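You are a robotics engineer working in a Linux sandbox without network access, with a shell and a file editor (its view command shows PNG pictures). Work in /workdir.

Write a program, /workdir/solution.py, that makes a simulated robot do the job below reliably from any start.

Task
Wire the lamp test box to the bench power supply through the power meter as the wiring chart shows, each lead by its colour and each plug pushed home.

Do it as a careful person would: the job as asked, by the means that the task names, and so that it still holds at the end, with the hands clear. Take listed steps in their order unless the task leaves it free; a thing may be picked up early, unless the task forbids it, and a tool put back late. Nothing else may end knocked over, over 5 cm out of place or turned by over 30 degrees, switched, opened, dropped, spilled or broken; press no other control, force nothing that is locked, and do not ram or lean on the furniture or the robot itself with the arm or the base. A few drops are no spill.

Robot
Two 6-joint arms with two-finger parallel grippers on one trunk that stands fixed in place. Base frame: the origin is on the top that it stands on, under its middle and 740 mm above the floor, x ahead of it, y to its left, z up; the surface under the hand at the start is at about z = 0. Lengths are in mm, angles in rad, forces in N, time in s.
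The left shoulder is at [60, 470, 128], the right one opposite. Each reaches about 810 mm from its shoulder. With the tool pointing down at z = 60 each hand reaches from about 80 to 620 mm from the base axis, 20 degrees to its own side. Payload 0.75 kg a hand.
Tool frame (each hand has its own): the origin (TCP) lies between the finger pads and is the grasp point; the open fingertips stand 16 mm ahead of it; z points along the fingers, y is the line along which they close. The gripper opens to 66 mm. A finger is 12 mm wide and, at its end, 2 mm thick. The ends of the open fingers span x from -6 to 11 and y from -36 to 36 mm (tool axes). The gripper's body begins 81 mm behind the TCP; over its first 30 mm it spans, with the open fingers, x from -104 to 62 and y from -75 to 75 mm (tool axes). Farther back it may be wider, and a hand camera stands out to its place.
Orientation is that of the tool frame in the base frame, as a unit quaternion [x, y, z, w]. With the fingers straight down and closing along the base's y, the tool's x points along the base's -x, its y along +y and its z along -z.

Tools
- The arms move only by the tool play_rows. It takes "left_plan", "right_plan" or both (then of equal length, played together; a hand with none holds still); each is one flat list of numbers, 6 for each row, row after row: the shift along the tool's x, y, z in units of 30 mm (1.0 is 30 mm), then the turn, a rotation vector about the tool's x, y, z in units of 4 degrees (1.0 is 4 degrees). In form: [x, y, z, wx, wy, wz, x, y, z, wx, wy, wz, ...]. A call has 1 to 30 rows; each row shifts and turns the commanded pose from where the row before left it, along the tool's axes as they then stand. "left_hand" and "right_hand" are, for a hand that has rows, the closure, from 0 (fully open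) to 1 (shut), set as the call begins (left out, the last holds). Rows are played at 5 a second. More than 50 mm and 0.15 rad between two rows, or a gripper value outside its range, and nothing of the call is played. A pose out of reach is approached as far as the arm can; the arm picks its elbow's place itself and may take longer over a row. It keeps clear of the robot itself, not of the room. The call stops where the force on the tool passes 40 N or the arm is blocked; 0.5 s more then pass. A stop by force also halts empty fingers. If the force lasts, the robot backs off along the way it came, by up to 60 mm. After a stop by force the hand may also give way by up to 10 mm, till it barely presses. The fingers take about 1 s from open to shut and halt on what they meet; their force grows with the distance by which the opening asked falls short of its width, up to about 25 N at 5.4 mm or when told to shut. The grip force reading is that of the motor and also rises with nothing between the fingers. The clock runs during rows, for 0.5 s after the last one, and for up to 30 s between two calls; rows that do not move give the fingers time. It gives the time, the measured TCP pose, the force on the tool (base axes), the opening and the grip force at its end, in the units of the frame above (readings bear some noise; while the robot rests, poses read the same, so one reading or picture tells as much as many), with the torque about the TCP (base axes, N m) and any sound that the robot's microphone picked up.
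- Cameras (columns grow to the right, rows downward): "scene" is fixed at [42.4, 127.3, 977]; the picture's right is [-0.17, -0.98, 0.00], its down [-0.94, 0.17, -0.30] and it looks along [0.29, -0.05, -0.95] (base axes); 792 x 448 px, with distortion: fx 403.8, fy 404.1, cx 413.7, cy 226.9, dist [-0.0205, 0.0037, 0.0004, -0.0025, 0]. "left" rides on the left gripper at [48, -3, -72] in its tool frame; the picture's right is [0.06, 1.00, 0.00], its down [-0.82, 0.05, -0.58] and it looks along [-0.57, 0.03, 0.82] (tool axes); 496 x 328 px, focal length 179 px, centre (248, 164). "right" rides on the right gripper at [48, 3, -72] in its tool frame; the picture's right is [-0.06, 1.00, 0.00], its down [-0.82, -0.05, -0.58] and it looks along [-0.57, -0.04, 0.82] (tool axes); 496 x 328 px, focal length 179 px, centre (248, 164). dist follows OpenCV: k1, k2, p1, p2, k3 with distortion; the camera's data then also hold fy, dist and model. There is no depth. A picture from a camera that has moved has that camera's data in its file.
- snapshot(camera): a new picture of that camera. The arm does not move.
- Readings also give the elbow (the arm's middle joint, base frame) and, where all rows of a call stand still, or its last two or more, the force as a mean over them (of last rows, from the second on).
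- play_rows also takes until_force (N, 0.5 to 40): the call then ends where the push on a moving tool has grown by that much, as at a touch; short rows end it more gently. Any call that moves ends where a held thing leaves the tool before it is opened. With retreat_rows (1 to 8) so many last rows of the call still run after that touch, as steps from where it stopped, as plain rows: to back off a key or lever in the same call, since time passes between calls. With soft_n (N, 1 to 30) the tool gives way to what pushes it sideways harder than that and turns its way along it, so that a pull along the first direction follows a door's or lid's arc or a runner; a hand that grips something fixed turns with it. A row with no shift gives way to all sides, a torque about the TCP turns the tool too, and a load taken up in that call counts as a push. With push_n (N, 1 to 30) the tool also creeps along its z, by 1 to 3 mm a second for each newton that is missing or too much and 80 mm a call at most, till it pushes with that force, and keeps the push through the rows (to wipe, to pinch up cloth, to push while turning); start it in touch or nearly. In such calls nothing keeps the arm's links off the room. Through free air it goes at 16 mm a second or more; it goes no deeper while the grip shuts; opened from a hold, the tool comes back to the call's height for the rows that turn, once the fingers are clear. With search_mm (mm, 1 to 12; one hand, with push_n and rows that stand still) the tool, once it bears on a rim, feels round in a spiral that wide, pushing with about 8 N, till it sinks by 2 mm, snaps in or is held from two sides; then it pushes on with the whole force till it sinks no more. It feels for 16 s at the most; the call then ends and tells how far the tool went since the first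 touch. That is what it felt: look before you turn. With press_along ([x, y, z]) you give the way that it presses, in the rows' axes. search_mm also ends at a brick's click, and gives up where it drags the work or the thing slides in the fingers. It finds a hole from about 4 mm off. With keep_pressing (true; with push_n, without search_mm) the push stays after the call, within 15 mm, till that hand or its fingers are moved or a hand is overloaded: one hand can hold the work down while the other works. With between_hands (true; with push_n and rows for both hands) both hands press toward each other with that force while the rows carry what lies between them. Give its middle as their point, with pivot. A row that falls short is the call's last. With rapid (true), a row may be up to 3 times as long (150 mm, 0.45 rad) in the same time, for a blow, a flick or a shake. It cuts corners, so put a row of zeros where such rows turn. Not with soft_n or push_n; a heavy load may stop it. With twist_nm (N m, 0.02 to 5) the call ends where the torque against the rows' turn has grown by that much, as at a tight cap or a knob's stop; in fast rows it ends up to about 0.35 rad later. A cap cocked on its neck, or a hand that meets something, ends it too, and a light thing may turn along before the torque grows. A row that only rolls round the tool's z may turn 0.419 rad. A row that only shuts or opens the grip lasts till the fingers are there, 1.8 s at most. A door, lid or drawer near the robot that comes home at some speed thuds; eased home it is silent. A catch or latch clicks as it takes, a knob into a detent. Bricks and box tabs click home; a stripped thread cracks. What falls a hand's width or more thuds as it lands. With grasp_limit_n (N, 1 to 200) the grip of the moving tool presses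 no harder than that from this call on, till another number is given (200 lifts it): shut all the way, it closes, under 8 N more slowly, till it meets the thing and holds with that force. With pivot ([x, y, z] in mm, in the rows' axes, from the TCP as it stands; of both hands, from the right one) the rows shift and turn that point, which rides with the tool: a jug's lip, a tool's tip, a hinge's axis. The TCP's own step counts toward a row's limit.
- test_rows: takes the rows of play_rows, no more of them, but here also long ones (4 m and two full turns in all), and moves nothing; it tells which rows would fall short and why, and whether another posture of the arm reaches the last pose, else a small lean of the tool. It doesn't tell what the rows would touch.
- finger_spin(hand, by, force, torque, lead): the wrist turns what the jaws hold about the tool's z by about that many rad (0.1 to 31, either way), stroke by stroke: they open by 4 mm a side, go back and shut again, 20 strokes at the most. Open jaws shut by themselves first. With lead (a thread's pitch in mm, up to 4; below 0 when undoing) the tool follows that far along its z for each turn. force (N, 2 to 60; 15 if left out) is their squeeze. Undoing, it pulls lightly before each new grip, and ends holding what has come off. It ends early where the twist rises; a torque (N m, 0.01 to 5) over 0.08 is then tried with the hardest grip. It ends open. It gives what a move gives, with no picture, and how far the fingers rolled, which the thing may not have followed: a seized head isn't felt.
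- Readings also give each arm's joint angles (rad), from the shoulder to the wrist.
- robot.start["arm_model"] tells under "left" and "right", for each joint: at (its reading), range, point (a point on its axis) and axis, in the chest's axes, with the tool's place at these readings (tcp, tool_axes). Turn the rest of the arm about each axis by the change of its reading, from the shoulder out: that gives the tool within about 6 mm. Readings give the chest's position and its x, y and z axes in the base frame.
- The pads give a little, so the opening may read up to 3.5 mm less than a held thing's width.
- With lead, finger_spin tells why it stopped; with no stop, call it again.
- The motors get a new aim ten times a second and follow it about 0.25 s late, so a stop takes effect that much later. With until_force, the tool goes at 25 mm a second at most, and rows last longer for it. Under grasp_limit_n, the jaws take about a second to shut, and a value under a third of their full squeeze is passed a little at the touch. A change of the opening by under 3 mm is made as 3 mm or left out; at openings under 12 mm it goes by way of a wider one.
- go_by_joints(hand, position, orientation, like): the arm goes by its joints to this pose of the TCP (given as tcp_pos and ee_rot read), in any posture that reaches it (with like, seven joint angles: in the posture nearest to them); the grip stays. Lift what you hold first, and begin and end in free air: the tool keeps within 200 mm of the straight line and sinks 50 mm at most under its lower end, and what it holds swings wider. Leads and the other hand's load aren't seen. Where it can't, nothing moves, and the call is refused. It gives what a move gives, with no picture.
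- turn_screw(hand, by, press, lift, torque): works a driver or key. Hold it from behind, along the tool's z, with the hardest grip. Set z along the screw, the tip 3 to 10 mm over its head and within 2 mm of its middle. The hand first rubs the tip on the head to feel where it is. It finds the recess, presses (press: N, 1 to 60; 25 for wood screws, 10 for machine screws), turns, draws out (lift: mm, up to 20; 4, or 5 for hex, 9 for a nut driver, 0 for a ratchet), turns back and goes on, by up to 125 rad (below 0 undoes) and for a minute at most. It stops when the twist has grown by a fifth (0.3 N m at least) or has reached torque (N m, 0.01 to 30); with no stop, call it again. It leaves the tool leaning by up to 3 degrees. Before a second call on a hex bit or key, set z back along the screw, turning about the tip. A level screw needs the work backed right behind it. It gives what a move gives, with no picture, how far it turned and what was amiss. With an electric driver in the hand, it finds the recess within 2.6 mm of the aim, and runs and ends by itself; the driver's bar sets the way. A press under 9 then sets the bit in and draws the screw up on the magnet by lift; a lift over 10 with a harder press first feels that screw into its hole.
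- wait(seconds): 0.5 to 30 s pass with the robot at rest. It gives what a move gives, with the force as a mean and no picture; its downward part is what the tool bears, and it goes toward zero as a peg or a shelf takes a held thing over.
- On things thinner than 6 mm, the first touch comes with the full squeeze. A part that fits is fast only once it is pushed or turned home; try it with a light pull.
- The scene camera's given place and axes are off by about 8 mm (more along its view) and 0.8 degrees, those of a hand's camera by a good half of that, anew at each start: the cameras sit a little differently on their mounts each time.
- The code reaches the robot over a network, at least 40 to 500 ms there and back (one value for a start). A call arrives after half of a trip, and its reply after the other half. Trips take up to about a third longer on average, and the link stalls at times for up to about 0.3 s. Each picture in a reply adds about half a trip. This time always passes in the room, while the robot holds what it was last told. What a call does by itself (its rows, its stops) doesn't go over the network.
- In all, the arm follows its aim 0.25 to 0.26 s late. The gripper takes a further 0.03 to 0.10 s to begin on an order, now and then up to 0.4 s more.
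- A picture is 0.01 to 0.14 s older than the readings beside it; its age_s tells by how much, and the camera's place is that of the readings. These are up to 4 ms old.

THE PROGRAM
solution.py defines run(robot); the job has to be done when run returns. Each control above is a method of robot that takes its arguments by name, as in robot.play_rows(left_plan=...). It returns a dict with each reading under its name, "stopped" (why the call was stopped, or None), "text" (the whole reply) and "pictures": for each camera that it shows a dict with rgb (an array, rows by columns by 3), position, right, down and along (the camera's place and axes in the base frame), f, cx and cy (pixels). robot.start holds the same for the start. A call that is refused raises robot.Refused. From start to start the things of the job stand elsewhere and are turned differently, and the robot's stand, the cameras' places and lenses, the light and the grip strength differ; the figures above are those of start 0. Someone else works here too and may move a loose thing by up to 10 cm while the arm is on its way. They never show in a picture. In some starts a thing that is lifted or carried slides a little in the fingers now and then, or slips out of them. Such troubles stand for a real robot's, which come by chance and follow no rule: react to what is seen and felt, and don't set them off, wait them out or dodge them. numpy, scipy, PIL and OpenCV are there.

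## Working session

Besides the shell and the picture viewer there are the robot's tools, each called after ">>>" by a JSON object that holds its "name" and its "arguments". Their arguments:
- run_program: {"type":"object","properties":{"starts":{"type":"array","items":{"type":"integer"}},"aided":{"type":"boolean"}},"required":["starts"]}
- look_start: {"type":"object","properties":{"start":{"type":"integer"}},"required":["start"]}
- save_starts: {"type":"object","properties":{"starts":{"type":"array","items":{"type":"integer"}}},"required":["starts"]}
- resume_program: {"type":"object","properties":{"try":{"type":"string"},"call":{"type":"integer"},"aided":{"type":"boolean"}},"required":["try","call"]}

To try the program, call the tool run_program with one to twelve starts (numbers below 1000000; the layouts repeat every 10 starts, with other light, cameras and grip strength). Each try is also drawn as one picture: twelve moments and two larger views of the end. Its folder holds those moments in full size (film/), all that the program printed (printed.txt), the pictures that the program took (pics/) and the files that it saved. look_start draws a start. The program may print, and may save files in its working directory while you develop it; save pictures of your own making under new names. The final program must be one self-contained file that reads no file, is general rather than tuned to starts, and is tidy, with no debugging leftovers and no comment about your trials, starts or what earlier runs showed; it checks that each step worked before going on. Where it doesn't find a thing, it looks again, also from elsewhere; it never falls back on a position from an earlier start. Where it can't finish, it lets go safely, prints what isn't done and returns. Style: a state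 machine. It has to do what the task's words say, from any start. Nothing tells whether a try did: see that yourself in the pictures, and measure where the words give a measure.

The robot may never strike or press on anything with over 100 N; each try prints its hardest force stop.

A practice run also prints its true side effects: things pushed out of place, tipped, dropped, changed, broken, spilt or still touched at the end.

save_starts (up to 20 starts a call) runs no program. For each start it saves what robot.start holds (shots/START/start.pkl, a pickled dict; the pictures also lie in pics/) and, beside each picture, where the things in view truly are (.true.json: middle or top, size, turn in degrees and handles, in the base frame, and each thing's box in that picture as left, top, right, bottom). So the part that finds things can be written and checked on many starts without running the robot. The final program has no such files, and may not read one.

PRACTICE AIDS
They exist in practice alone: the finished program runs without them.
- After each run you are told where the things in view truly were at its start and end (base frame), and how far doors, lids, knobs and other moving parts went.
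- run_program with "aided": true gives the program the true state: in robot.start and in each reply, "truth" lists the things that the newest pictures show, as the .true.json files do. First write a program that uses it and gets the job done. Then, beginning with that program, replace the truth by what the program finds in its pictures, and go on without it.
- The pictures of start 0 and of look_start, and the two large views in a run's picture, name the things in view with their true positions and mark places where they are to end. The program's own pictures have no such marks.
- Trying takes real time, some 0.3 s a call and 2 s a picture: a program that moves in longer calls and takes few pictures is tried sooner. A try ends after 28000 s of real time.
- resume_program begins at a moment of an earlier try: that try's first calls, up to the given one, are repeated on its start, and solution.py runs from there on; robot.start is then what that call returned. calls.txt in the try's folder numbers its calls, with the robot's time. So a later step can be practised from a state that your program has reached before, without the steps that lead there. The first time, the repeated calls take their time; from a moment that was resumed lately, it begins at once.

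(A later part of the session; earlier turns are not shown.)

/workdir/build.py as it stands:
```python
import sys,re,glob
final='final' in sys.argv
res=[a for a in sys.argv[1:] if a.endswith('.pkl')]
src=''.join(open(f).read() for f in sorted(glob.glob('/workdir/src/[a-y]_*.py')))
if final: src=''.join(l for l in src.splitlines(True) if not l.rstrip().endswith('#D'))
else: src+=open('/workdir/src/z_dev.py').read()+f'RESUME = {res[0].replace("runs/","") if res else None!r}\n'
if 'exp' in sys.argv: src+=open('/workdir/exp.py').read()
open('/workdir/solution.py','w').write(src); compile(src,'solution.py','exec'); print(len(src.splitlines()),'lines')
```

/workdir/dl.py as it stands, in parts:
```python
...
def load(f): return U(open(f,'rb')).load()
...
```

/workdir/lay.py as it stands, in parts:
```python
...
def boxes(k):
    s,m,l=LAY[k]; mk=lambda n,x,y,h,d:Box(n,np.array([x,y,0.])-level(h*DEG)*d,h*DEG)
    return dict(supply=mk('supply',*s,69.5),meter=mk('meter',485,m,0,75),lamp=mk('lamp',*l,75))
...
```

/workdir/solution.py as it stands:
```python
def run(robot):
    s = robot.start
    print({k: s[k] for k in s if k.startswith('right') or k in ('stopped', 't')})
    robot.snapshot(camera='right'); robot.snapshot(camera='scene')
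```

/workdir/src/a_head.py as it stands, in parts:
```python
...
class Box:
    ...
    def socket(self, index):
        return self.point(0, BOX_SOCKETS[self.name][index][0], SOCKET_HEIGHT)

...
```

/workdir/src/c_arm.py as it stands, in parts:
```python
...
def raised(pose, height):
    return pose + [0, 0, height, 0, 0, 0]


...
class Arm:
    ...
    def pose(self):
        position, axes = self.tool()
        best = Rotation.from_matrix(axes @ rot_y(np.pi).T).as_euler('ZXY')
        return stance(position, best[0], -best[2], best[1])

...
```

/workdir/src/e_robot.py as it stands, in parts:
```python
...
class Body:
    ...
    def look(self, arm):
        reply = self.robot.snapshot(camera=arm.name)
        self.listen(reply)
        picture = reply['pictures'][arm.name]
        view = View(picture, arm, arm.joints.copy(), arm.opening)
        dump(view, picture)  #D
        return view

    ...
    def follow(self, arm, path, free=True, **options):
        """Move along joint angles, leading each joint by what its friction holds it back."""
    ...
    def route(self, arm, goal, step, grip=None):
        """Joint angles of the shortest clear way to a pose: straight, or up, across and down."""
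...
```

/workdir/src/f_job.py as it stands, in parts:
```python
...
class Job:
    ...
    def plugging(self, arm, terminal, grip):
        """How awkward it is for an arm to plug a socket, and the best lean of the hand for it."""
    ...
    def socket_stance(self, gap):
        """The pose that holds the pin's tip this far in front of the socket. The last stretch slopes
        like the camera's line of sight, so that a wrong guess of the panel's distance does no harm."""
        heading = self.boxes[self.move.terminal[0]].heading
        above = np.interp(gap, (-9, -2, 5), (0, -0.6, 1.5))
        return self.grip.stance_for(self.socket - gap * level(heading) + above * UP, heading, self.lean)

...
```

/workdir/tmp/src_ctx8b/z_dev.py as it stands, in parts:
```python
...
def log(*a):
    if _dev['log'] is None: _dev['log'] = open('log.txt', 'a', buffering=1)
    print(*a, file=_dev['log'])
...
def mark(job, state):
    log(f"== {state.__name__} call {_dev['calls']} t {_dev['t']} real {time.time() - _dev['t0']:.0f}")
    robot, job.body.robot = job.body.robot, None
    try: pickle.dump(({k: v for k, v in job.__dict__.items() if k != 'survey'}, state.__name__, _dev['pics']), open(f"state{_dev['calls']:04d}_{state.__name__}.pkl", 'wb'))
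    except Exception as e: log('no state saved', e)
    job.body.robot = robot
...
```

```bash
cd /workdir && cp exp.py exp_scramble.py && cat > exp.py <<'E'
def experiment(job):
    orig = job.carry
    def carry():
        mark(job, orig)
        body, arm, (name, index) = job.body, job.move.arm, job.move.terminal
        job.socket = job.boxes[name].socket(index); job.lean = job.plugging(arm, (name, index), job.grip)[1]
        path = body.route(arm, raised(job.socket_stance(36), 35), 22.0, job.grip)
        for k in range(0, len(path), 2):
            st = body.follow(arm, path[k:k + 2], still=0, free=False)
            log('STEP', k, (arm.pose() / [1, 1, 1, DEG, DEG, DEG]).round(), round(body.gap(arm, arm.joints), 1))
            body.look(arm)
            cv2.imwrite(f's{k:02d}.png', body.robot.snapshot(camera='scene')['pictures']['scene']['rgb'][:, :, ::-1])
            if st: break
        return None
    job.carry = carry
    job.run()
E
python build.py exp
```

```text
2285 lines
```

>>> {"name": "run_program", "arguments": {"starts": [79], "aided": true}}

```text
start 79: the program ran to its end; ended at 166 s after 128 calls; force stops 0; side effects: rig yellow lead b is still touched; picture: runs/042_start79/film.png
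truly, at the start (base frame, mm): red test lead middle [351.0, 172.0, 3.0]; red banana plug middle [302.0, 81.0, 6.0], turned -18.0 degrees; red banana plug middle [341.0, 70.0, 6.0], turned 165.0 degrees; black test lead middle [328.0, 293.0, 3.0]; black banana plug middle [306.0, 192.0, 6.0], turned -11.0 degrees; black banana plug middle [346.0, 192.0, 6.0], turned -4.0 degrees; yellow test lead middle [337.0, -115.0, 3.0]; yellow banana plug middle [315.0, -14.0, 6.0], turned 0.0 degrees; yellow banana plug middle [355.0, -14.0, 6.0], turned 0.0 degrees; blue test lead middle [245.0, -97.0, 3.0]; blue banana plug middle [196.0, -6.0, 6.0], turned -157.0 degrees; blue banana plug middle [234.0, 6.0, 6.0], turned -155.0 degrees; bench power supply middle [466.0, 232.0, 66.0], turned -84.0 degrees; power meter middle [485.0, 50.0, 51.0], turned -90.0 degrees; lamp test box middle [443.0, -154.0, 48.0], turned -117.0 degrees
truly, at the end (base frame, mm): red test lead middle [351.0, 172.0, 3.0]; red banana plug middle [302.0, 81.0, 6.0], turned -18.0 degrees; black test lead middle [328.0, 293.0, 3.0]; yellow test lead middle [323.0, -116.0, 24.0]; yellow banana plug middle [316.0, -25.0, 7.0], turned 3.0 degrees; yellow banana plug middle [331.0, -70.0, 78.0], turned -127.0 degrees; blue test lead middle [228.0, -140.0, 3.0]; blue banana plug middle [174.0, -47.0, 6.0], turned -155.0 degrees; lamp test box middle [442.0, -149.0, 48.0], turned -121.0 degrees; power meter middle [485.0, 50.0, 51.0], turned -90.0 degrees; bench power supply middle [466.0, 232.0, 66.0], turned -84.0 degrees
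not done: no plug is home in [('supply', 0), ('supply', 1), ('meter', 0), ('meter', 1), ('meter', 2), ('meter', 3), ('lamp', 0), ('lamp', 1)]
```

```bash
cd /workdir && grep -n "== \|^move\|STEP\|      \. " runs/042_start79/log.txt | tail -42 | cut -c1-170; python - <<'E'
import cv2,numpy as np,glob
fs=sorted(glob.glob('runs/042_start79/v*.png'))[-12:]
ims=[]
for f in fs:
    im=cv2.imread(f); im=cv2.resize(im,None,fx=.8,fy=.8,interpolation=cv2.INTER_AREA); cv2.putText(im,f[-8:-4],(5,20),0,.7,(255,0,255),2); ims.append(im)
A=np.vstack([np.hstack(ims[i:i+4]) for i in range(0,12,4)])
cv2.imwrite('tmp/a.png',A)
E
```

```text
188:== find_plugs call 79 t 127.9 real 118
190:      . 80 r [330.6 -17.7 153.8] lead [-4  8 -8  2 -2  3] F [ -6.09 -10.01  -2.86] w 65.8
194:== choose_move call 81 t 132.3 real 122
196:move yellow right ('lamp', 0) [352. -17.   6.] tilt 24 lean -20 cost 2.8
197:== check_box call 81 t 132.3 real 122
199:      . 82 r [297.2 -80.7 124.7] lead [  2 -11   4  -3   0   4] F [ 3.73  8.33 -0.18] w 65.8
203:== pick call 83 t 135.3 real 124
205:      . 84 r [347.9 -22.9  78.3] lead [-4  9  6  2 -5 -5] F [-0.64  0.4   2.49] w 23.5
210:      . 86 r [347.5 -22.9  43.5] lead [  3  10   6   8 -15  -2] F [ 0.2 -1.3  2.2] w 23.5
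216:      . 88 r [346.6 -18.9  24.3] lead [  1   8   9   4 -14  -3] F [0.1 1.6 3. ] w 23.5
219:== take_hold call 88 t 144.6 real 131
221:      . 89 r [347.1 -19.6  22.1] lead [ -6  11  10  -4 -14   5] F [-1.1  0.6  5.7] w 23.8
223:      . 90 r [347.4 -18.8  22.4] lead [-3  4  3  2  0 -2] F [1.2 1.6 1.6] w 23.5
224:      . 91 r [346.5 -19.8  21.6] lead [-3  4  3 -3 -8  3] F [-0.54  0.01  0.67] w 15.6
225:      . 92 r [346.6 -20.2  19.7] lead [-6 18  8 -4 -8  2] F [-2.9 -3.1 11.2] w 15.8
227:      . 93 r [346.4 -19.3  19.2] lead [-8 16  8  3 -3  2] F [-1.33 -0.85  6.38] w 10.3
229:== lift call 93 t 150.2 real 135
231:      . 94 r [349.5 -27.9  62.8] lead [  6 -19 -18   1 -12  -2] F [-1.1 -3.3 -6.2] w 10.3
235:== carry call 95 t 152.4 real 139
237:== carry call 95 t 152.4 real 139
239:      . 96 r [350.7 -31.6  74.8] lead [ 16 -21 -18   6  -9   0] F [ 1.6 -1.  -6.8] w 10.3
241:STEP 0 [351. -32.  75.  84.  23. -17.] 34.3
243:      . 99 r [347.5 -34.8  78.3] lead [ 17 -18 -17  -3  -4  15] F [ 1.  -2.8 -5.2] w 10.3
245:STEP 2 [347. -35.  78.  73.  23. -13.] 37.9
247:      . 102 r [343.9 -38.7  79.5] lead [ 12 -19 -17   8  -3   0] F [ 2.3 -1.8 -5.4] w 10.6
249:STEP 4 [344. -39.  80.  61.  23.  -8.] 40.8
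251:      . 105 r [341.9 -44.6  80.2] lead [ 14 -21   1   9 -10   5] F [ 5.4  4.3 -3.5] w 10.6
253:STEP 6 [342. -45.  80.  49.  23.  -4.] 40.7
255:      . 108 r [337.4 -46.6  83.6] lead [ 11 -20   7   1 -10  14] F [ 3.9  4.9 -2.6] w 10.8
257:STEP 8 [337. -47.  84.  38.  23.   1.] 43.9
259:      . 111 r [335.3 -52.2  85.4] lead [ 14 -17   4   2 -10  13] F [ 6.6  5.2 -2.1] w 10.6
261:STEP 10 [335. -52.  85.  26.  23.   5.] 44.2
263:      . 114 r [332.  -56.9  85.8] lead [ 12 -20   6   6 -13   4] F [ 5.4  5.  -2.3] w 10.3
265:STEP 12 [332. -57.  86.  14.  23.  10.] 46.7
267:      . 117 r [330.6 -63.5  85.9] lead [ 19 -21   5  -2 -13  16] F [ 5.6  4.1 -2.2] w 10.3
269:STEP 14 [331. -63.  86.   3.  23.  14.] 47.5
271:      . 120 r [329.4 -69.6  87.9] lead [ 24 -18   4  -3 -12  17] F [ 6.1  4.5 -2.6] w 10.3
273:STEP 16 [329. -70.  88.  -9.  22.  19.] 49.8
275:      . 123 r [322.7 -71.9  89.5] lead [ 16 -16   1  -3  -4  12] F [ 4.6  5.4 -3.4] w 10.3
277:STEP 18 [323. -72.  90. -21.  22.  24.] 57.5
279:      . 126 r [319.4 -72.9  90.7] lead [ 12  -3   7  -8 -11  18] F [ 2.3  2.2 -0.2] w 10.3
281:STEP 20 [319. -73.  91. -27.  22.  25.] 60.8
```

View /workdir/tmp/a.png

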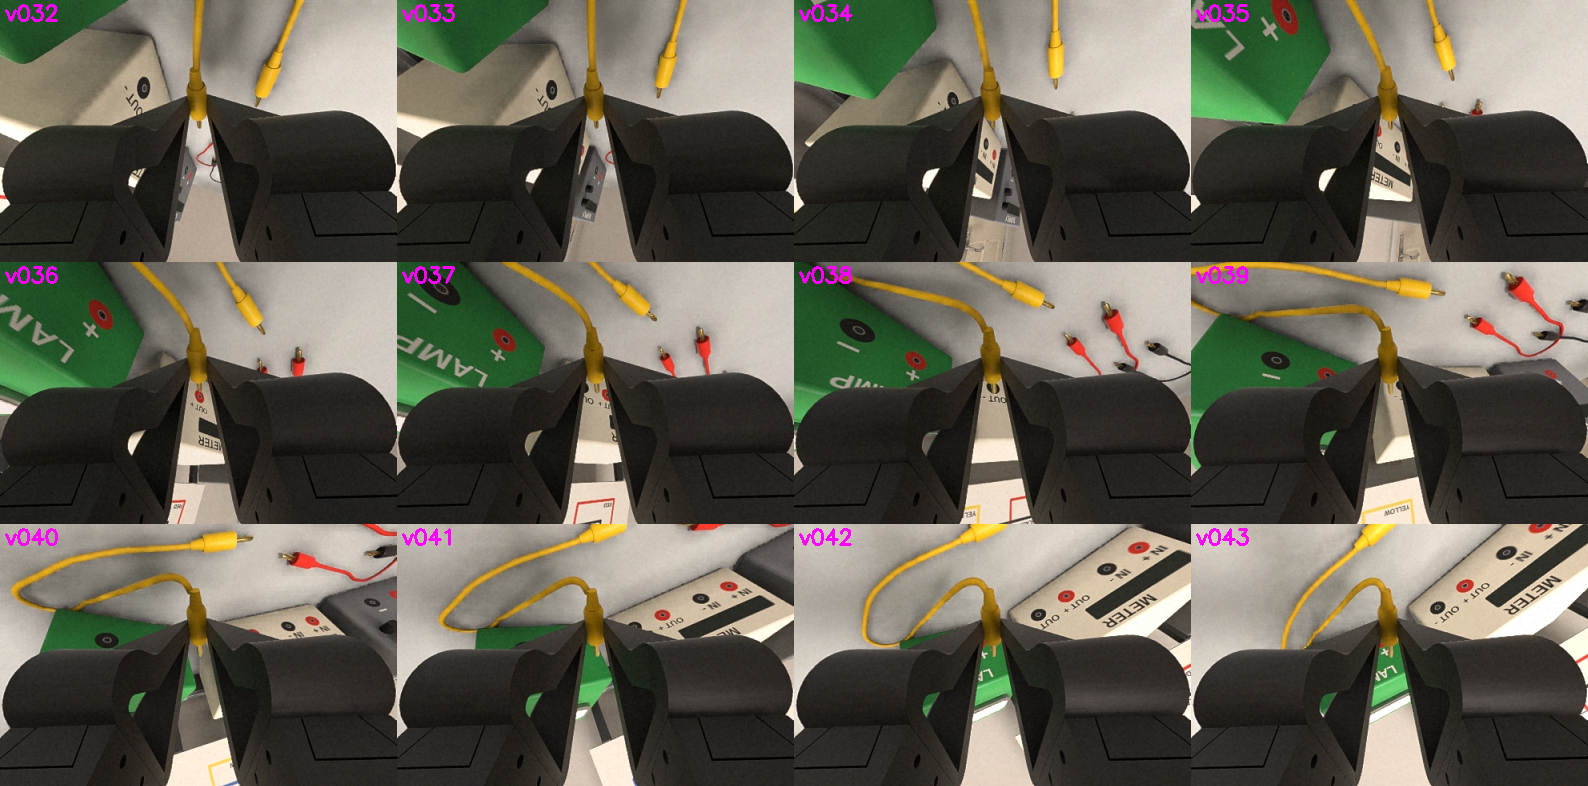

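```bash
cd /workdir && python - <<'E'
from dl import *
last=None
for n in range(1,44):
    d=load(f'runs/042_start79/v{n:03d}.pkl')
    for t in d['truth'] or []:
        if t['name'].startswith('lamp'):
            cur=(tuple(t['centre']),t.get('turn'),t.get('tilt'))
            if cur!=last: print(n,{k:v for k,v in t.items() if k not in('box','name')})
            last=cur
E
python - <<'E'
import cv2,numpy as np
ims=[cv2.resize(cv2.imread(f'/workdir/runs/042_start79/v{n:03d}.png')[40:200,130:370],None,fx=2.2,fy=2.2,interpolation=cv2.INTER_CUBIC) for n in (1,2,29)]
cv2.imwrite('/workdir/tmp/a.png',np.hstack(ims))
E
```

```text
1 {'centre': [443.0, -154.0, 48.0], 'size': [120.0, 150.0, 95.0], 'yaw': -117.0, 'tilt': 1, 'foot_top_z': [0.0, 97.0]}
33 {'centre': [443.0, -153.0, 48.0], 'size': [120.0, 150.0, 95.0], 'yaw': -118.0, 'tilt': 1, 'foot_top_z': [0.0, 97.0]}
37 {'centre': [443.0, -152.0, 48.0], 'size': [120.0, 150.0, 95.0], 'yaw': -118.0, 'tilt': 1, 'foot_top_z': [0.0, 96.0]}
42 {'centre': [442.0, -149.0, 48.0], 'size': [120.0, 150.0, 95.0], 'yaw': -121.0, 'tilt': 0, 'foot_top_z': [0.0, 96.0]}
```

View /workdir/tmp/a.png

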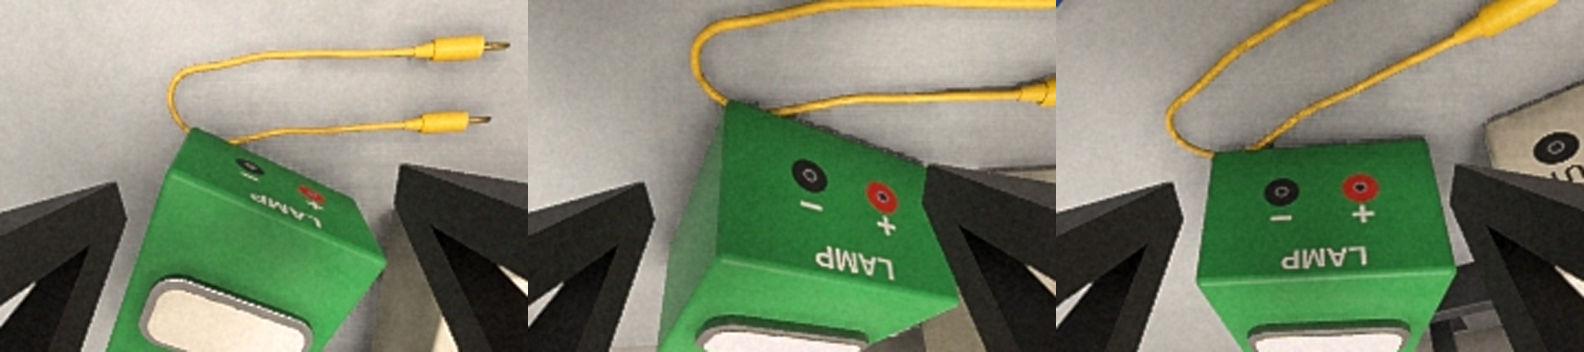

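```bash
cd /workdir && cp exp_scramble.py exp.py && cat exp.py && python build.py final && cmp solution.py runs/040_start79/solution.py && echo same
```

```text
def experiment(job):
    """scramble some leads, then do the job"""
    st = job.body.robot.start
    rng = np.random.default_rng(int(abs(st['left_tcp_pos'][0] * 10 + st['right_tcp_pos'][1] * 1000 + st['left_force'][1] * 1e6)))
    def steps(state, stop):
        while state.__name__ not in stop:
            mark(job, state); state = state()
    steps(job.survey, ('next_lead',))
    def random_berths(plugs):
        mid = np.mean([p.middle for p in plugs], 0); h0 = heading_of(sum(p.axis for p in plugs))
        for _ in range(300):
            h = h0 + rng.uniform(-45, 45) * DEG; c = np.array([rng.uniform(190, 345), mid[1] + rng.uniform(-90, 90), 6.0])
            if abs(h) > 125 * DEG or np.linalg.norm(c - mid) < 40: continue
            berths = [Plug(job.colour, c + s * np.cross(UP, level(h)), level(h)) for s in ([20, -20] if len(plugs) == 2 else [0])]
            pts = np.vstack([b.points(-60, -20, 0, 30) for b in berths])
            if min(box_distance(pts, b).min() for b in job.boxes.values()) < 15: continue
            if min(job.bench.clearance(job.colour, b.points(-10, 0, 10)).min() for b in berths) < 10: continue
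            yield berths
    job.free_berths = random_berths
    for colour in rng.permutation(COLOURS)[:3]:
        job.colour, job.waiting, job.berths = str(colour), 'x', []
        try: steps(job.find_plugs, ('next_lead',))
        except Trouble as e:
            log('scramble', e); job.laying = True; job.recover()
    del job.free_berths
    log('NOTE SCRAMBLED'); log('move SCRAMBLED -')
    job.bench = Bench(job.body); job.wiring = {}; job.shifts = dict.fromkeys(COLOURS, 0); job.tugs = dict.fromkeys(COLOURS, 0); job.failed = []
    job.colour = job.move = job.waiting = None; job.berths = []
    job.run()
2153 lines
same
```

>>> {"name": "run_program", "arguments": {"starts": [80,81,92,83,84,85,86,87,88,89], "aided": false}}

```text
start 80: the program ran to its end; ended at 664 s after 422 calls; force stops 0; side effects: none; picture: runs/043_start80/film.png
truly, at the start (base frame, mm): red test lead middle [312.0, 253.0, 3.0]; red banana plug middle [315.0, 150.0, 6.0], turned 12.0 degrees; red banana plug middle [354.0, 159.0, 6.0], turned -165.0 degrees; black test lead middle [213.0, 285.0, 3.0]; black banana plug middle [201.0, 183.0, 6.0], turned -9.0 degrees; black banana plug middle [240.0, 186.0, 6.0], turned 2.0 degrees; yellow test lead middle [326.0, -42.0, 3.0]; yellow banana plug middle [297.0, 57.0, 6.0], turned 2.0 degrees; yellow banana plug middle [337.0, 60.0, 6.0], turned 4.0 degrees; blue test lead middle [194.0, -83.0, 3.0]; blue banana plug middle [189.0, 20.0, 6.0], turned 177.0 degrees; blue banana plug middle [229.0, 14.0, 6.0], turned 179.0 degrees; bench power supply middle [479.0, 270.0, 66.0], turned -90.0 degrees; blue workshop t-shirt middle [328.0, -493.0, 44.0], its own corners (two of the hem, then the upper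 outer ends) [[422.0, -484.0, 4.0], [318.0, -512.0, 2.0], [409.0, -364.0, 12.0], [397.0, -552.0, 1.0]], the middle of its top edge [218.0, -460.0, 4.0], 12% lying open; power meter middle [485.0, 100.0, 51.0], turned -90.0 degrees; lamp test box middle [446.0, -70.0, 48.0], turned -93.0 degrees
truly, at the end (base frame, mm): red test lead middle [305.0, 227.0, 19.0]; red banana plug middle [401.0, 164.0, 36.0], turned 88.0 degrees; red banana plug middle [401.0, 290.0, 36.0], turned -88.0 degrees; black test lead middle [305.0, 188.0, 20.0]; black banana plug middle [401.0, 126.0, 36.0], turned 87.0 degrees; black banana plug middle [401.0, 250.0, 36.0], turned -87.0 degrees; yellow test lead middle [288.0, 29.0, 21.0]; yellow banana plug middle [401.0, 74.0, 36.0], turned -93.0 degrees; yellow banana plug middle [363.0, -45.0, 36.0], turned -94.0 degrees; blue test lead middle [287.0, -11.0, 21.0]; blue banana plug middle [401.0, 35.0, 36.0], turned 91.0 degrees; blue banana plug middle [360.0, -85.0, 36.0], turned -95.0 degrees; blue workshop t-shirt middle [328.0, -493.0, 44.0], its own corners (two of the hem, then the upper outer ends) [[422.0, -484.0, 4.0], [318.0, -512.0, 2.0], [409.0, -364.0, 12.0], [397.0, -552.0, 1.0]], the middle of its top edge [218.0, -460.0, 4.0], 12% lying open; bench power supply middle [480.0, 270.0, 66.0], turned -90.0 degrees; power meter middle [486.0, 100.0, 51.0], turned -90.0 degrees; lamp test box middle [446.0, -70.0, 48.0], turned -93.0 degrees
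all eight plugs are home

start 81: the program ran to its end; ended at 722 s after 382 calls; force stops 0; side effects: none; picture: runs/043_start81/film.png
truly, at the start (base frame, mm): red test lead middle [323.0, 354.0, 3.0]; red banana plug middle [310.0, 251.0, 6.0], turned 3.0 degrees; red banana plug middle [350.0, 254.0, 6.0], turned -175.0 degrees; black test lead middle [244.0, 319.0, 3.0]; black banana plug middle [228.0, 217.0, 6.0], turned -10.0 degrees; black banana plug middle [268.0, 218.0, 6.0], turned 0.0 degrees; yellow test lead middle [334.0, -58.0, 3.0]; yellow banana plug middle [322.0, 44.0, 6.0], turned -8.0 degrees; yellow banana plug middle [362.0, 41.0, 6.0], turned -6.0 degrees; blue test lead middle [289.0, 62.0, 3.0]; blue banana plug middle [308.0, 163.0, 6.0], turned 165.0 degrees; blue banana plug middle [345.0, 149.0, 6.0], turned -84.0 degrees; bench power supply middle [479.0, 320.0, 66.0], turned -90.0 degrees; blue workshop t-shirt middle [328.0, -443.0, 44.0], its own corners (two of the hem, then the upper outer ends) [[422.0, -434.0, 4.0], [318.0, -462.0, 2.0], [409.0, -314.0, 12.0], [397.0, -502.0, 1.0]], the middle of its top edge [218.0, -410.0, 4.0], 12% lying open; power meter middle [485.0, 150.0, 51.0], turned -90.0 degrees
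truly, at the end (base frame, mm): red test lead middle [305.0, 281.0, 20.0]; red banana plug middle [401.0, 214.0, 36.0], turned 89.0 degrees; red banana plug middle [400.0, 339.0, 36.0], turned -89.0 degrees; black test lead middle [305.0, 238.0, 22.0]; black banana plug middle [401.0, 176.0, 36.0], turned 90.0 degrees; black banana plug middle [401.0, 299.0, 36.0], turned 91.0 degrees; yellow test lead middle [299.0, 70.0, 21.0]; yellow banana plug middle [401.0, 124.0, 36.0], turned -91.0 degrees; yellow banana plug middle [390.0, 4.0, 36.0], turned -91.0 degrees; blue test lead middle [299.0, 28.0, 21.0]; blue banana plug middle [401.0, 86.0, 36.0], turned 90.0 degrees; blue banana plug middle [389.0, -36.0, 36.0], turned -92.0 degrees; blue workshop t-shirt middle [328.0, -443.0, 44.0], its own corners (two of the hem, then the upper outer ends) [[422.0, -434.0, 4.0], [318.0, -462.0, 2.0], [409.0, -314.0, 12.0], [397.0, -502.0, 1.0]], the middle of its top edge [218.0, -410.0, 4.0], 12% lying open; bench power supply middle [480.0, 320.0, 66.0], turned -90.0 degrees; power meter middle [486.0, 150.0, 51.0], turned -90.0 degrees
all eight plugs are home

start 92: the program ran to its end; ended at 672 s after 394 calls; force stops 0; side effects: none; picture: runs/043_start92/film.png
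truly, at the start (base frame, mm): red test lead middle [387.0, 300.0, 3.0]; red banana plug middle [320.0, 221.0, 6.0], turned -30.0 degrees; red banana plug middle [355.0, 202.0, 6.0], turned 152.0 degrees; black test lead middle [235.0, 168.0, 3.0]; black banana plug middle [244.0, 66.0, 6.0], turned -9.0 degrees; yellow test lead middle [344.0, -111.0, 3.0]; yellow banana plug middle [319.0, -10.0, 6.0], turned -1.0 degrees; yellow banana plug middle [359.0, -8.0, 6.0], turned 2.0 degrees; blue test lead middle [244.0, -212.0, 3.0]; blue banana plug middle [223.0, -111.0, 6.0], turned -174.0 degrees; blue banana plug middle [263.0, -111.0, 6.0], turned -172.0 degrees; lamp test box middle [476.0, -125.0, 48.0], turned -93.0 degrees; bench power supply middle [479.0, 220.0, 66.0], turned -90.0 degrees; power meter middle [485.0, 50.0, 51.0], turned -90.0 degrees
truly, at the end (base frame, mm): red test lead middle [305.0, 175.0, 19.0]; red banana plug middle [401.0, 114.0, 36.0], turned 89.0 degrees; red banana plug middle [400.0, 238.0, 36.0], turned -88.0 degrees; black test lead middle [305.0, 137.0, 20.0]; black banana plug middle [401.0, 76.0, 36.0], turned 88.0 degrees; black banana plug middle [400.0, 198.0, 36.0], turned 90.0 degrees; yellow test lead middle [301.0, -33.0, 22.0]; yellow banana plug middle [401.0, 24.0, 36.0], turned -90.0 degrees; yellow banana plug middle [392.0, -101.0, 36.0], turned -93.0 degrees; blue test lead middle [300.0, -74.0, 20.0]; blue banana plug middle [401.0, -14.0, 36.0], turned 93.0 degrees; blue banana plug middle [390.0, -141.0, 36.0], turned -97.0 degrees; blue workshop t-shirt middle [328.0, -543.0, 44.0], its own corners (two of the hem, then the upper outer ends) [[422.0, -534.0, 4.0], [318.0, -562.0, 2.0], [409.0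, -414.0, 12.0], [397.0, -602.0, 1.0]], the middle of its top edge [218.0, -510.0, 4.0], 12% lying open; bench power supply middle [480.0, 219.0, 66.0], turned -89.0 degrees; lamp test box middle [476.0, -125.0, 48.0], turned -93.0 degrees; power meter middle [486.0, 50.0, 51.0], turned -90.0 degrees
all eight plugs are home

start 83: the program ran to its end; ended at 679 s after 423 calls; force stops 0; side effects: none; picture: runs/043_start83/film.png
truly, at the start (base frame, mm): red test lead middle [332.0, 402.0, 3.0]; red banana plug middle [299.0, 304.0, 6.0], turned -8.0 degrees; red banana plug middle [339.0, 299.0, 6.0], turned 174.0 degrees; black test lead middle [263.0, 289.0, 3.0]; black banana plug middle [235.0, 189.0, 6.0], turned -14.0 degrees; black banana plug middle [275.0, 186.0, 6.0], turned -7.0 degrees; yellow test lead middle [278.0, -22.0, 3.0]; yellow banana plug middle [299.0, 79.0, 6.0], turned -24.0 degrees; yellow banana plug middle [336.0, 63.0, 6.0], turned -24.0 degrees; blue test lead middle [334.0, 104.0, 7.0]; blue banana plug middle [310.0, 204.0, 6.0], turned -1.0 degrees; blue banana plug middle [350.0, 204.0, 6.0], turned 0.0 degrees; bench power supply middle [479.0, 320.0, 66.0], turned -90.0 degrees; blue workshop t-shirt middle [328.0, -443.0, 44.0], its own corners (two of the hem, then the upper outer ends) [[422.0, -434.0, 4.0], [318.0, -462.0, 2.0], [409.0, -314.0, 12.0], [397.0, -502.0, 1.0]], the middle of its top edge [218.0, -410.0, 4.0], 12% lying open; power meter middle [485.0, 150.0, 51.0], turned -90.0 degrees
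truly, at the end (base frame, mm): red test lead middle [305.0, 276.0, 19.0]; red banana plug middle [401.0, 214.0, 36.0], turned 88.0 degrees; red banana plug middle [400.0, 339.0, 36.0], turned -88.0 degrees; black test lead middle [305.0, 237.0, 20.0]; black banana plug middle [401.0, 176.0, 36.0], turned 87.0 degrees; black banana plug middle [401.0, 299.0, 36.0], turned -95.0 degrees; yellow test lead middle [304.0, 64.0, 20.0]; yellow banana plug middle [401.0, 124.0, 36.0], turned 90.0 degrees; yellow banana plug middle [400.0, 5.0, 36.0], turned -91.0 degrees; blue test lead middle [305.0, 23.0, 20.0]; blue banana plug middle [401.0, 86.0, 36.0], turned 91.0 degrees; blue banana plug middle [400.0, -35.0, 36.0], turned -93.0 degrees; blue workshop t-shirt middle [328.0, -443.0, 44.0], its own corners (two of the hem, then the upper outer ends) [[422.0, -434.0, 4.0], [318.0, -462.0, 2.0], [409.0, -314.0, 12.0], [397.0, -502.0, 1.0]], the middle of its top edge [218.0, -410.0, 4.0], 12% lying open; bench power supply middle [480.0, 319.0, 66.0], turned -90.0 degrees; power meter middle [486.0, 150.0, 51.0], turned -90.0 degrees
all eight plugs are home

start 84: the program ran to its end; ended at 541 s after 341 calls; force stops 0; side effects: none; picture: runs/043_start84/film.png
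truly, at the start (base frame, mm): red test lead middle [248.0, 286.0, 3.0]; red banana plug middle [279.0, 188.0, 6.0], turned 28.0 degrees; red banana plug middle [314.0, 207.0, 6.0], turned -150.0 degrees; black test lead middle [202.0, 178.0, 3.0]; black banana plug middle [228.0, 78.0, 6.0], turned 13.0 degrees; black banana plug middle [264.0, 96.0, 6.0], turned 23.0 degrees; yellow test lead middle [370.0, -118.0, 3.0]; yellow banana plug middle [302.0, -40.0, 6.0], turned 29.0 degrees; yellow banana plug middle [336.0, -20.0, 6.0], turned 30.0 degrees; blue test lead middle [247.0, -149.0, 3.0]; blue banana plug middle [190.0, -64.0, 6.0], turned -151.0 degrees; blue banana plug middle [226.0, -48.0, 6.0], turned -149.0 degrees; bench power supply middle [468.0, 227.0, 66.0], turned -91.0 degrees; lamp test box middle [485.0, -115.0, 48.0], turned -90.0 degrees; power meter middle [485.0, 50.0, 51.0], turned -90.0 degrees
truly, at the end (base frame, mm): red test lead middle [306.0, 185.0, 20.0]; red banana plug middle [401.0, 114.0, 36.0], turned 90.0 degrees; red banana plug middle [399.0, 254.0, 36.0], turned 87.0 degrees; black test lead middle [305.0, 146.0, 20.0]; black banana plug middle [401.0, 76.0, 36.0], turned 88.0 degrees; black banana plug middle [397.0, 214.0, 36.0], turned 88.0 degrees; yellow test lead middle [313.0, -36.0, 25.0]; yellow banana plug middle [401.0, 24.0, 36.0], turned -90.0 degrees; yellow banana plug middle [400.0, -94.0, 36.0], turned -91.0 degrees; blue test lead middle [303.0, -76.0, 29.0]; blue banana plug middle [401.0, -14.0, 36.0], turned 90.0 degrees; blue banana plug middle [400.0, -135.0, 36.0], turned 105.0 degrees; blue workshop t-shirt middle [328.0, -542.0, 44.0], its own corners (two of the hem, then the upper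 outer ends) [[422.0, -534.0, 4.0], [318.0, -562.0, 2.0], [409.0, -414.0, 12.0], [397.0, -602.0, 1.0]], the middle of its top edge [218.0, -510.0, 4.0], 12% lying open; bench power supply middle [478.0, 231.0, 66.0], turned -92.0 degrees; lamp test box middle [485.0, -115.0, 48.0], turned -90.0 degrees; power meter middle [486.0, 50.0, 51.0], turned -90.0 degrees
all eight plugs are home

start 85: the program ran to its end; ended at 762 s after 467 calls; force stops 0; side effects: none; picture: runs/043_start85/film.png
truly, at the start (base frame, mm): red test lead middle [345.0, 239.0, 3.0]; red banana plug middle [331.0, 137.0, 6.0], turned 2.0 degrees; red banana plug middle [371.0, 139.0, 6.0], turned -175.0 degrees; black test lead middle [293.0, 313.0, 3.0]; black banana plug middle [220.0, 240.0, 6.0], turned -47.0 degrees; black banana plug middle [253.0, 218.0, 6.0], turned -37.0 degrees; yellow test lead middle [317.0, -95.0, 3.0]; yellow banana plug middle [323.0, 8.0, 6.0], turned -18.0 degrees; yellow banana plug middle [362.0, -2.0, 6.0], turned -16.0 degrees; blue test lead middle [178.0, -20.0, 3.0]; blue banana plug middle [158.0, 81.0, 6.0], turned -175.0 degrees; blue banana plug middle [198.0, 81.0, 6.0], turned -172.0 degrees; bench power supply middle [442.0, 273.0, 66.0], turned -90.0 degrees; lamp test box middle [485.0, -65.0, 48.0], turned -90.0 degrees; power meter middle [485.0, 100.0, 51.0], turned -90.0 degrees
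truly, at the end (base frame, mm): red test lead middle [306.0, 232.0, 20.0]; red banana plug middle [401.0, 164.0, 36.0], turned 90.0 degrees; red banana plug middle [400.0, 300.0, 36.0], turned -89.0 degrees; black test lead middle [306.0, 194.0, 20.0]; black banana plug middle [401.0, 126.0, 36.0], turned 90.0 degrees; black banana plug middle [400.0, 260.0, 36.0], turned 90.0 degrees; yellow test lead middle [304.0, 16.0, 20.0]; yellow banana plug middle [401.0, 74.0, 36.0], turned 91.0 degrees; blue test lead middle [324.0, -13.0, 23.0]; blue banana plug middle [401.0, 36.0, 36.0], turned -90.0 degrees; blue workshop t-shirt middle [328.0, -492.0, 44.0], its own corners (two of the hem, then the upper outer ends) [[422.0, -484.0, 4.0], [318.0, -512.0, 2.0], [409.0, -364.0, 12.0], [397.0, -552.0, 1.0]], the middle of its top edge [218.0, -460.0, 4.0], 12% lying open; bench power supply middle [480.0, 280.0, 66.0], turned -90.0 degrees; power meter middle [486.0, 101.0, 51.0], turned -90.0 degrees; lamp test box middle [485.0, -65.0, 48.0], turned -90.0 degrees
all eight plugs are home

start 86: the program ran to its end; ended at 717 s after 443 calls; force stops 0; side effects: none; picture: runs/043_start86/film.png
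truly, at the start (base frame, mm): red test lead middle [267.0, 379.0, 3.0]; red banana plug middle [309.0, 285.0, 6.0], turned 35.0 degrees; red banana plug middle [342.0, 309.0, 6.0], turned -143.0 degrees; black test lead middle [215.0, 301.0, 3.0]; black banana plug middle [182.0, 203.0, 6.0], turned -21.0 degrees; black banana plug middle [221.0, 198.0, 6.0], turned -10.0 degrees; yellow test lead middle [320.0, 85.0, 3.0]; yellow banana plug middle [316.0, 188.0, 6.0], turned -20.0 degrees; yellow banana plug middle [355.0, 182.0, 6.0], turned -10.0 degrees; blue test lead middle [288.0, -3.0, 4.0]; blue banana plug middle [273.0, 101.0, 6.0], turned 178.0 degrees; blue banana plug middle [315.0, 94.0, 6.0], turned 167.0 degrees; blue workshop t-shirt middle [328.0, -443.0, 44.0], its own corners (two of the hem, then the upper outer ends) [[422.0, -434.0, 4.0], [318.0, -462.0, 2.0], [409.0, -314.0, 12.0], [397.0, -502.0, 1.0]], the middle of its top edge [218.0, -410.0, 4.0], 12% lying open; bench power supply middle [479.0, 320.0, 66.0], turned -90.0 degrees; power meter middle [485.0, 150.0, 51.0], turned -90.0 degrees
truly, at the end (base frame, mm): red test lead middle [305.0, 278.0, 19.0]; red banana plug middle [401.0, 214.0, 36.0], turned 89.0 degrees; red banana plug middle [401.0, 340.0, 36.0], turned 89.0 degrees; black test lead middle [305.0, 238.0, 20.0]; black banana plug middle [401.0, 176.0, 36.0], turned 88.0 degrees; black banana plug middle [401.0, 300.0, 36.0], turned 90.0 degrees; yellow test lead middle [304.0, 66.0, 20.0]; yellow banana plug middle [401.0, 124.0, 36.0], turned 90.0 degrees; yellow banana plug middle [400.0, 5.0, 36.0], turned -90.0 degrees; blue test lead middle [323.0, 34.0, 21.0]; blue banana plug middle [401.0, 86.0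, 36.0], turned 95.0 degrees; blue banana plug middle [400.0, -35.0, 36.0], turned -92.0 degrees; blue workshop t-shirt middle [328.0, -443.0, 44.0], its own corners (two of the hem, then the upper outer ends) [[422.0, -434.0, 4.0], [318.0, -462.0, 2.0], [409.0, -314.0, 12.0], [397.0, -502.0, 1.0]], the middle of its top edge [218.0, -410.0, 4.0], 12% lying open; bench power supply middle [480.0, 320.0, 66.0], turned -90.0 degrees; power meter middle [486.0, 150.0, 51.0], turned -90.0 degrees
all eight plugs are home

start 87: the program ran to its end; ended at 553 s after 375 calls; force stops 0; side effects: none; picture: runs/043_start87/film.png
truly, at the start (base frame, mm): red test lead middle [347.0, 377.0, 3.0]; red banana plug middle [312.0, 280.0, 6.0], turned -9.0 degrees; red banana plug middle [352.0, 274.0, 6.0], turned 173.0 degrees; black test lead middle [261.0, 243.0, 3.0]; black banana plug middle [228.0, 145.0, 6.0], turned -32.0 degrees; yellow test lead middle [319.0, 26.0, 3.0]; yellow banana plug middle [331.0, 129.0, 6.0], turned -21.0 degrees; yellow banana plug middle [369.0, 116.0, 6.0], turned -19.0 degrees; blue test lead middle [205.0, -100.0, 3.0]; blue banana plug middle [195.0, 3.0, 6.0], turned 179.0 degrees; blue banana plug middle [235.0, -1.0, 6.0], turned -178.0 degrees; bench power supply middle [479.0, 270.0, 66.0], turned -90.0 degrees; lamp test box middle [485.0, -65.0, 48.0], turned -90.0 degrees; power meter middle [485.0, 100.0, 51.0], turned -90.0 degrees
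truly, at the end (base frame, mm): red test lead middle [309.0, 212.0, 23.0]; red banana plug middle [401.0, 164.0, 36.0], turned 89.0 degrees; red banana plug middle [401.0, 290.0, 36.0], turned -90.0 degrees; black test lead middle [305.0, 188.0, 19.0]; black banana plug middle [401.0, 126.0, 36.0], turned 87.0 degrees; black banana plug middle [401.0, 250.0, 36.0], turned -85.0 degrees; yellow test lead middle [304.0, 15.0, 20.0]; yellow banana plug middle [401.0, 74.0, 36.0], turned 92.0 degrees; yellow banana plug middle [400.0, -45.0, 36.0], turned -91.0 degrees; blue test lead middle [304.0, -25.0, 20.0]; blue banana plug middle [401.0, 36.0, 36.0], turned 93.0 degrees; blue banana plug middle [400.0, -85.0, 36.0], turned -92.0 degrees; blue workshop t-shirt middle [328.0, -493.0, 44.0], its own corners (two of the hem, then the upper outer ends) [[422.0, -484.0, 4.0], [318.0, -512.0, 2.0], [409.0, -364.0, 12.0], [397.0, -552.0, 1.0]], the middle of its top edge [218.0, -460.0, 4.0], 12% lying open; bench power supply middle [480.0, 270.0, 66.0], turned -90.0 degrees; power meter middle [486.0, 100.0, 51.0], turned -90.0 degrees; lamp test box middle [485.0, -65.0, 48.0], turned -90.0 degrees
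all eight plugs are home

start 88: the program ran to its end; ended at 676 s after 383 calls; force stops 1, the hardest at 40 N; side effects: none; picture: runs/043_start88/film.png
truly, at the start (base frame, mm): red test lead middle [283.0, 332.0, 3.0]; red banana plug middle [290.0, 227.0, 6.0], turned 20.0 degrees; red banana plug middle [328.0, 242.0, 6.0], turned -158.0 degrees; black test lead middle [237.0, 429.0, 3.0]; black banana plug middle [210.0, 330.0, 6.0], turned -17.0 degrees; black banana plug middle [250.0, 327.0, 6.0], turned -5.0 degrees; yellow test lead middle [269.0, -81.0, 3.0]; yellow banana plug middle [306.0, 15.0, 6.0], turned -36.0 degrees; yellow banana plug middle [340.0, -6.0, 6.0], turned -33.0 degrees; blue test lead middle [168.0, -48.0, 3.0]; blue banana plug middle [175.0, 55.0, 6.0], turned 171.0 degrees; blue banana plug middle [214.0, 45.0, 6.0], turned 173.0 degrees; blue workshop t-shirt middle [328.0, -443.0, 44.0], its own corners (two of the hem, then the upper outer ends) [[422.0, -434.0, 4.0], [318.0, -462.0, 2.0], [409.0, -314.0, 12.0], [397.0, -502.0, 1.0]], the middle of its top edge [218.0, -410.0, 4.0], 12% lying open; bench power supply middle [479.0, 320.0, 66.0], turned -90.0 degrees; power meter middle [485.0, 150.0, 51.0], turned -90.0 degrees
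truly, at the end (base frame, mm): red test lead middle [305.0, 281.0, 20.0]; red banana plug middle [401.0, 214.0, 36.0], turned 89.0 degrees; red banana plug middle [400.0, 339.0, 36.0], turned -87.0 degrees; black test lead middle [305.0, 238.0, 20.0]; black banana plug middle [401.0, 176.0, 36.0], turned 90.0 degrees; black banana plug middle [400.0, 299.0, 36.0], turned 91.0 degrees; yellow test lead middle [316.0, 63.0, 23.0]; yellow banana plug middle [400.0, -1.0, 36.0], turned -92.0 degrees; yellow banana plug middle [401.0, 124.0, 36.0], turned 90.0 degrees; blue test lead middle [324.0, 34.0, 21.0]; blue banana plug middle [401.0, 86.0, 36.0], turned -95.0 degrees; blue banana plug middle [399.0, -42.0, 36.0], turned -92.0 degrees; blue workshop t-shirt middle [328.0, -443.0, 44.0], its own corners (two of the hem, then the upper outer ends) [[422.0, -434.0, 4.0], [318.0, -462.0, 2.0], [409.0, -314.0, 12.0], [397.0, -502.0, 1.0]], the middle of its top edge [218.0, -410.0, 4.0], 12% lying open; bench power supply middle [480.0, 320.0, 66.0], turned -89.0 degrees; power meter middle [486.0, 150.0, 51.0], turned -90.0 degrees
carry: the socket of the lamp is not where it was seen
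all eight plugs are home

start 89: the program ran to its end; ended at 842 s after 540 calls; force stops 0; side effects: none; picture: runs/043_start89/film.png
truly, at the start (base frame, mm): red test lead middle [351.0, 172.0, 3.0]; red banana plug middle [302.0, 81.0, 6.0], turned -18.0 degrees; red banana plug middle [341.0, 70.0, 6.0], turned 165.0 degrees; black test lead middle [328.0, 293.0, 3.0]; black banana plug middle [306.0, 192.0, 6.0], turned -11.0 degrees; black banana plug middle [346.0, 192.0, 6.0], turned -4.0 degrees; yellow test lead middle [337.0, -115.0, 3.0]; yellow banana plug middle [315.0, -14.0, 6.0], turned 0.0 degrees; yellow banana plug middle [355.0, -14.0, 6.0], turned 0.0 degrees; blue test lead middle [245.0, -97.0, 3.0]; blue banana plug middle [196.0, -6.0, 6.0], turned -157.0 degrees; blue banana plug middle [234.0, 6.0, 6.0], turned -155.0 degrees; bench power supply middle [466.0, 232.0, 66.0], turned -84.0 degrees; power meter middle [485.0, 50.0, 51.0], turned -90.0 degrees; lamp test box middle [443.0, -154.0, 48.0], turned -117.0 degrees
truly, at the end (base frame, mm): red test lead middle [367.0, 214.0, 23.0]; red banana plug middle [401.0, 114.0, 36.0], turned -90.0 degrees; red banana plug middle [399.0, 260.0, 36.0], turned -89.0 degrees; black test lead middle [307.0, 149.0, 20.0]; black banana plug middle [401.0, 76.0, 36.0], turned 89.0 degrees; black banana plug middle [400.0, 220.0, 36.0], turned 91.0 degrees; yellow test lead middle [302.0, -29.0, 17.0]; yellow banana plug middle [401.0, 24.0, 36.0], turned -91.0 degrees; yellow banana plug middle [384.0, -92.0, 36.0], turned -118.0 degrees; blue test lead middle [290.0, -45.0, 24.0]; blue banana plug middle [401.0, -14.0, 36.0], turned 92.0 degrees; blue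 banana plug middle [365.0, -128.0, 36.0], turned -120.0 degrees; blue workshop t-shirt middle [328.0, -542.0, 44.0], its own corners (two of the hem, then the upper outer ends) [[422.0, -534.0, 4.0], [318.0, -562.0, 2.0], [409.0, -414.0, 12.0], [397.0, -602.0, 1.0]], the middle of its top edge [218.0, -510.0, 4.0], 12% lying open; bench power supply middle [479.0, 241.0, 66.0], turned -89.0 degrees; lamp test box middle [450.0, -150.0, 48.0], turned -118.0 degrees; power meter middle [486.0, 50.0, 51.0], turned -90.0 degrees
push_home: the yellow plug does not go home
all eight plugs are home
```

```bash
cd /workdir; python - <<'E'
import cv2,numpy as np,glob,json
ims=[]
for r in ('043_start85','043_start89','043_start88'):
    f=sorted(glob.glob(f'runs/{r}/pics/*_right.png'))[-1]; print(f, json.load(open(f[:-3]+'json'))['position'])
    im=cv2.resize(cv2.imread(f)[0:200,150:350],None,fx=2.5,fy=2.5,interpolation=cv2.INTER_CUBIC); cv2.putText(im,r,(5,20),0,.7,(255,0,255),2); ims.append(im)
cv2.imwrite('tmp/a.png',np.hstack(ims))
E
ls runs/043_start88/pics | grep png | tr '\n' ' ' | sed 's/.png//g;s/_right/r/g;s/_left/l/g'; grep -n test_rows runs/043_start88/calls.txt
```

```text
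runs/043_start85/pics/511_right.png [247.0, -64.2, 172.0]
runs/043_start89/pics/578_right.png [234.1, -34.1, 175.0]
runs/043_start88/pics/423_right.png [250.1, -7.4, 163.7]
000l 000r 000_scene 004r 006r 009r 011r 014r 016r 019r 023l 025l 028l 030l 033l 035l 038l 040l 043l 046l 048l 051l 055r 057r 060r 071r 075r 086l 088l 091l 093l 102l 106l 108l 110l 112l 115l 124l 126l 129l 131l 140l 143l 146l 148l 150l 152l 161l 165r 167r 169r 178r 181r 189r 191r 193r 195r 202r 204r 206r 208r 210r 225l 227l 229l 232l 240l 244l 246l 248l 250l 252l 261l 263l 265l 267l 281l 284l 286l 289l 291l 293l 301l 304l 306l 308l 317l 321l 323l 325l 327l 329l 338l 341r 343r 345r 354r 357r 364r 366r 368r 370r 384l 386l 390l 392l 400l 405l 407l 409l 411l 413l 423r 426l 428l 157:157 283.1 s test_rows
166:166 291.2 s test_rows
180:180 307.7 s test_rows
320:320 554.6 s test_rows
329:329 562.7 s test_rows
```

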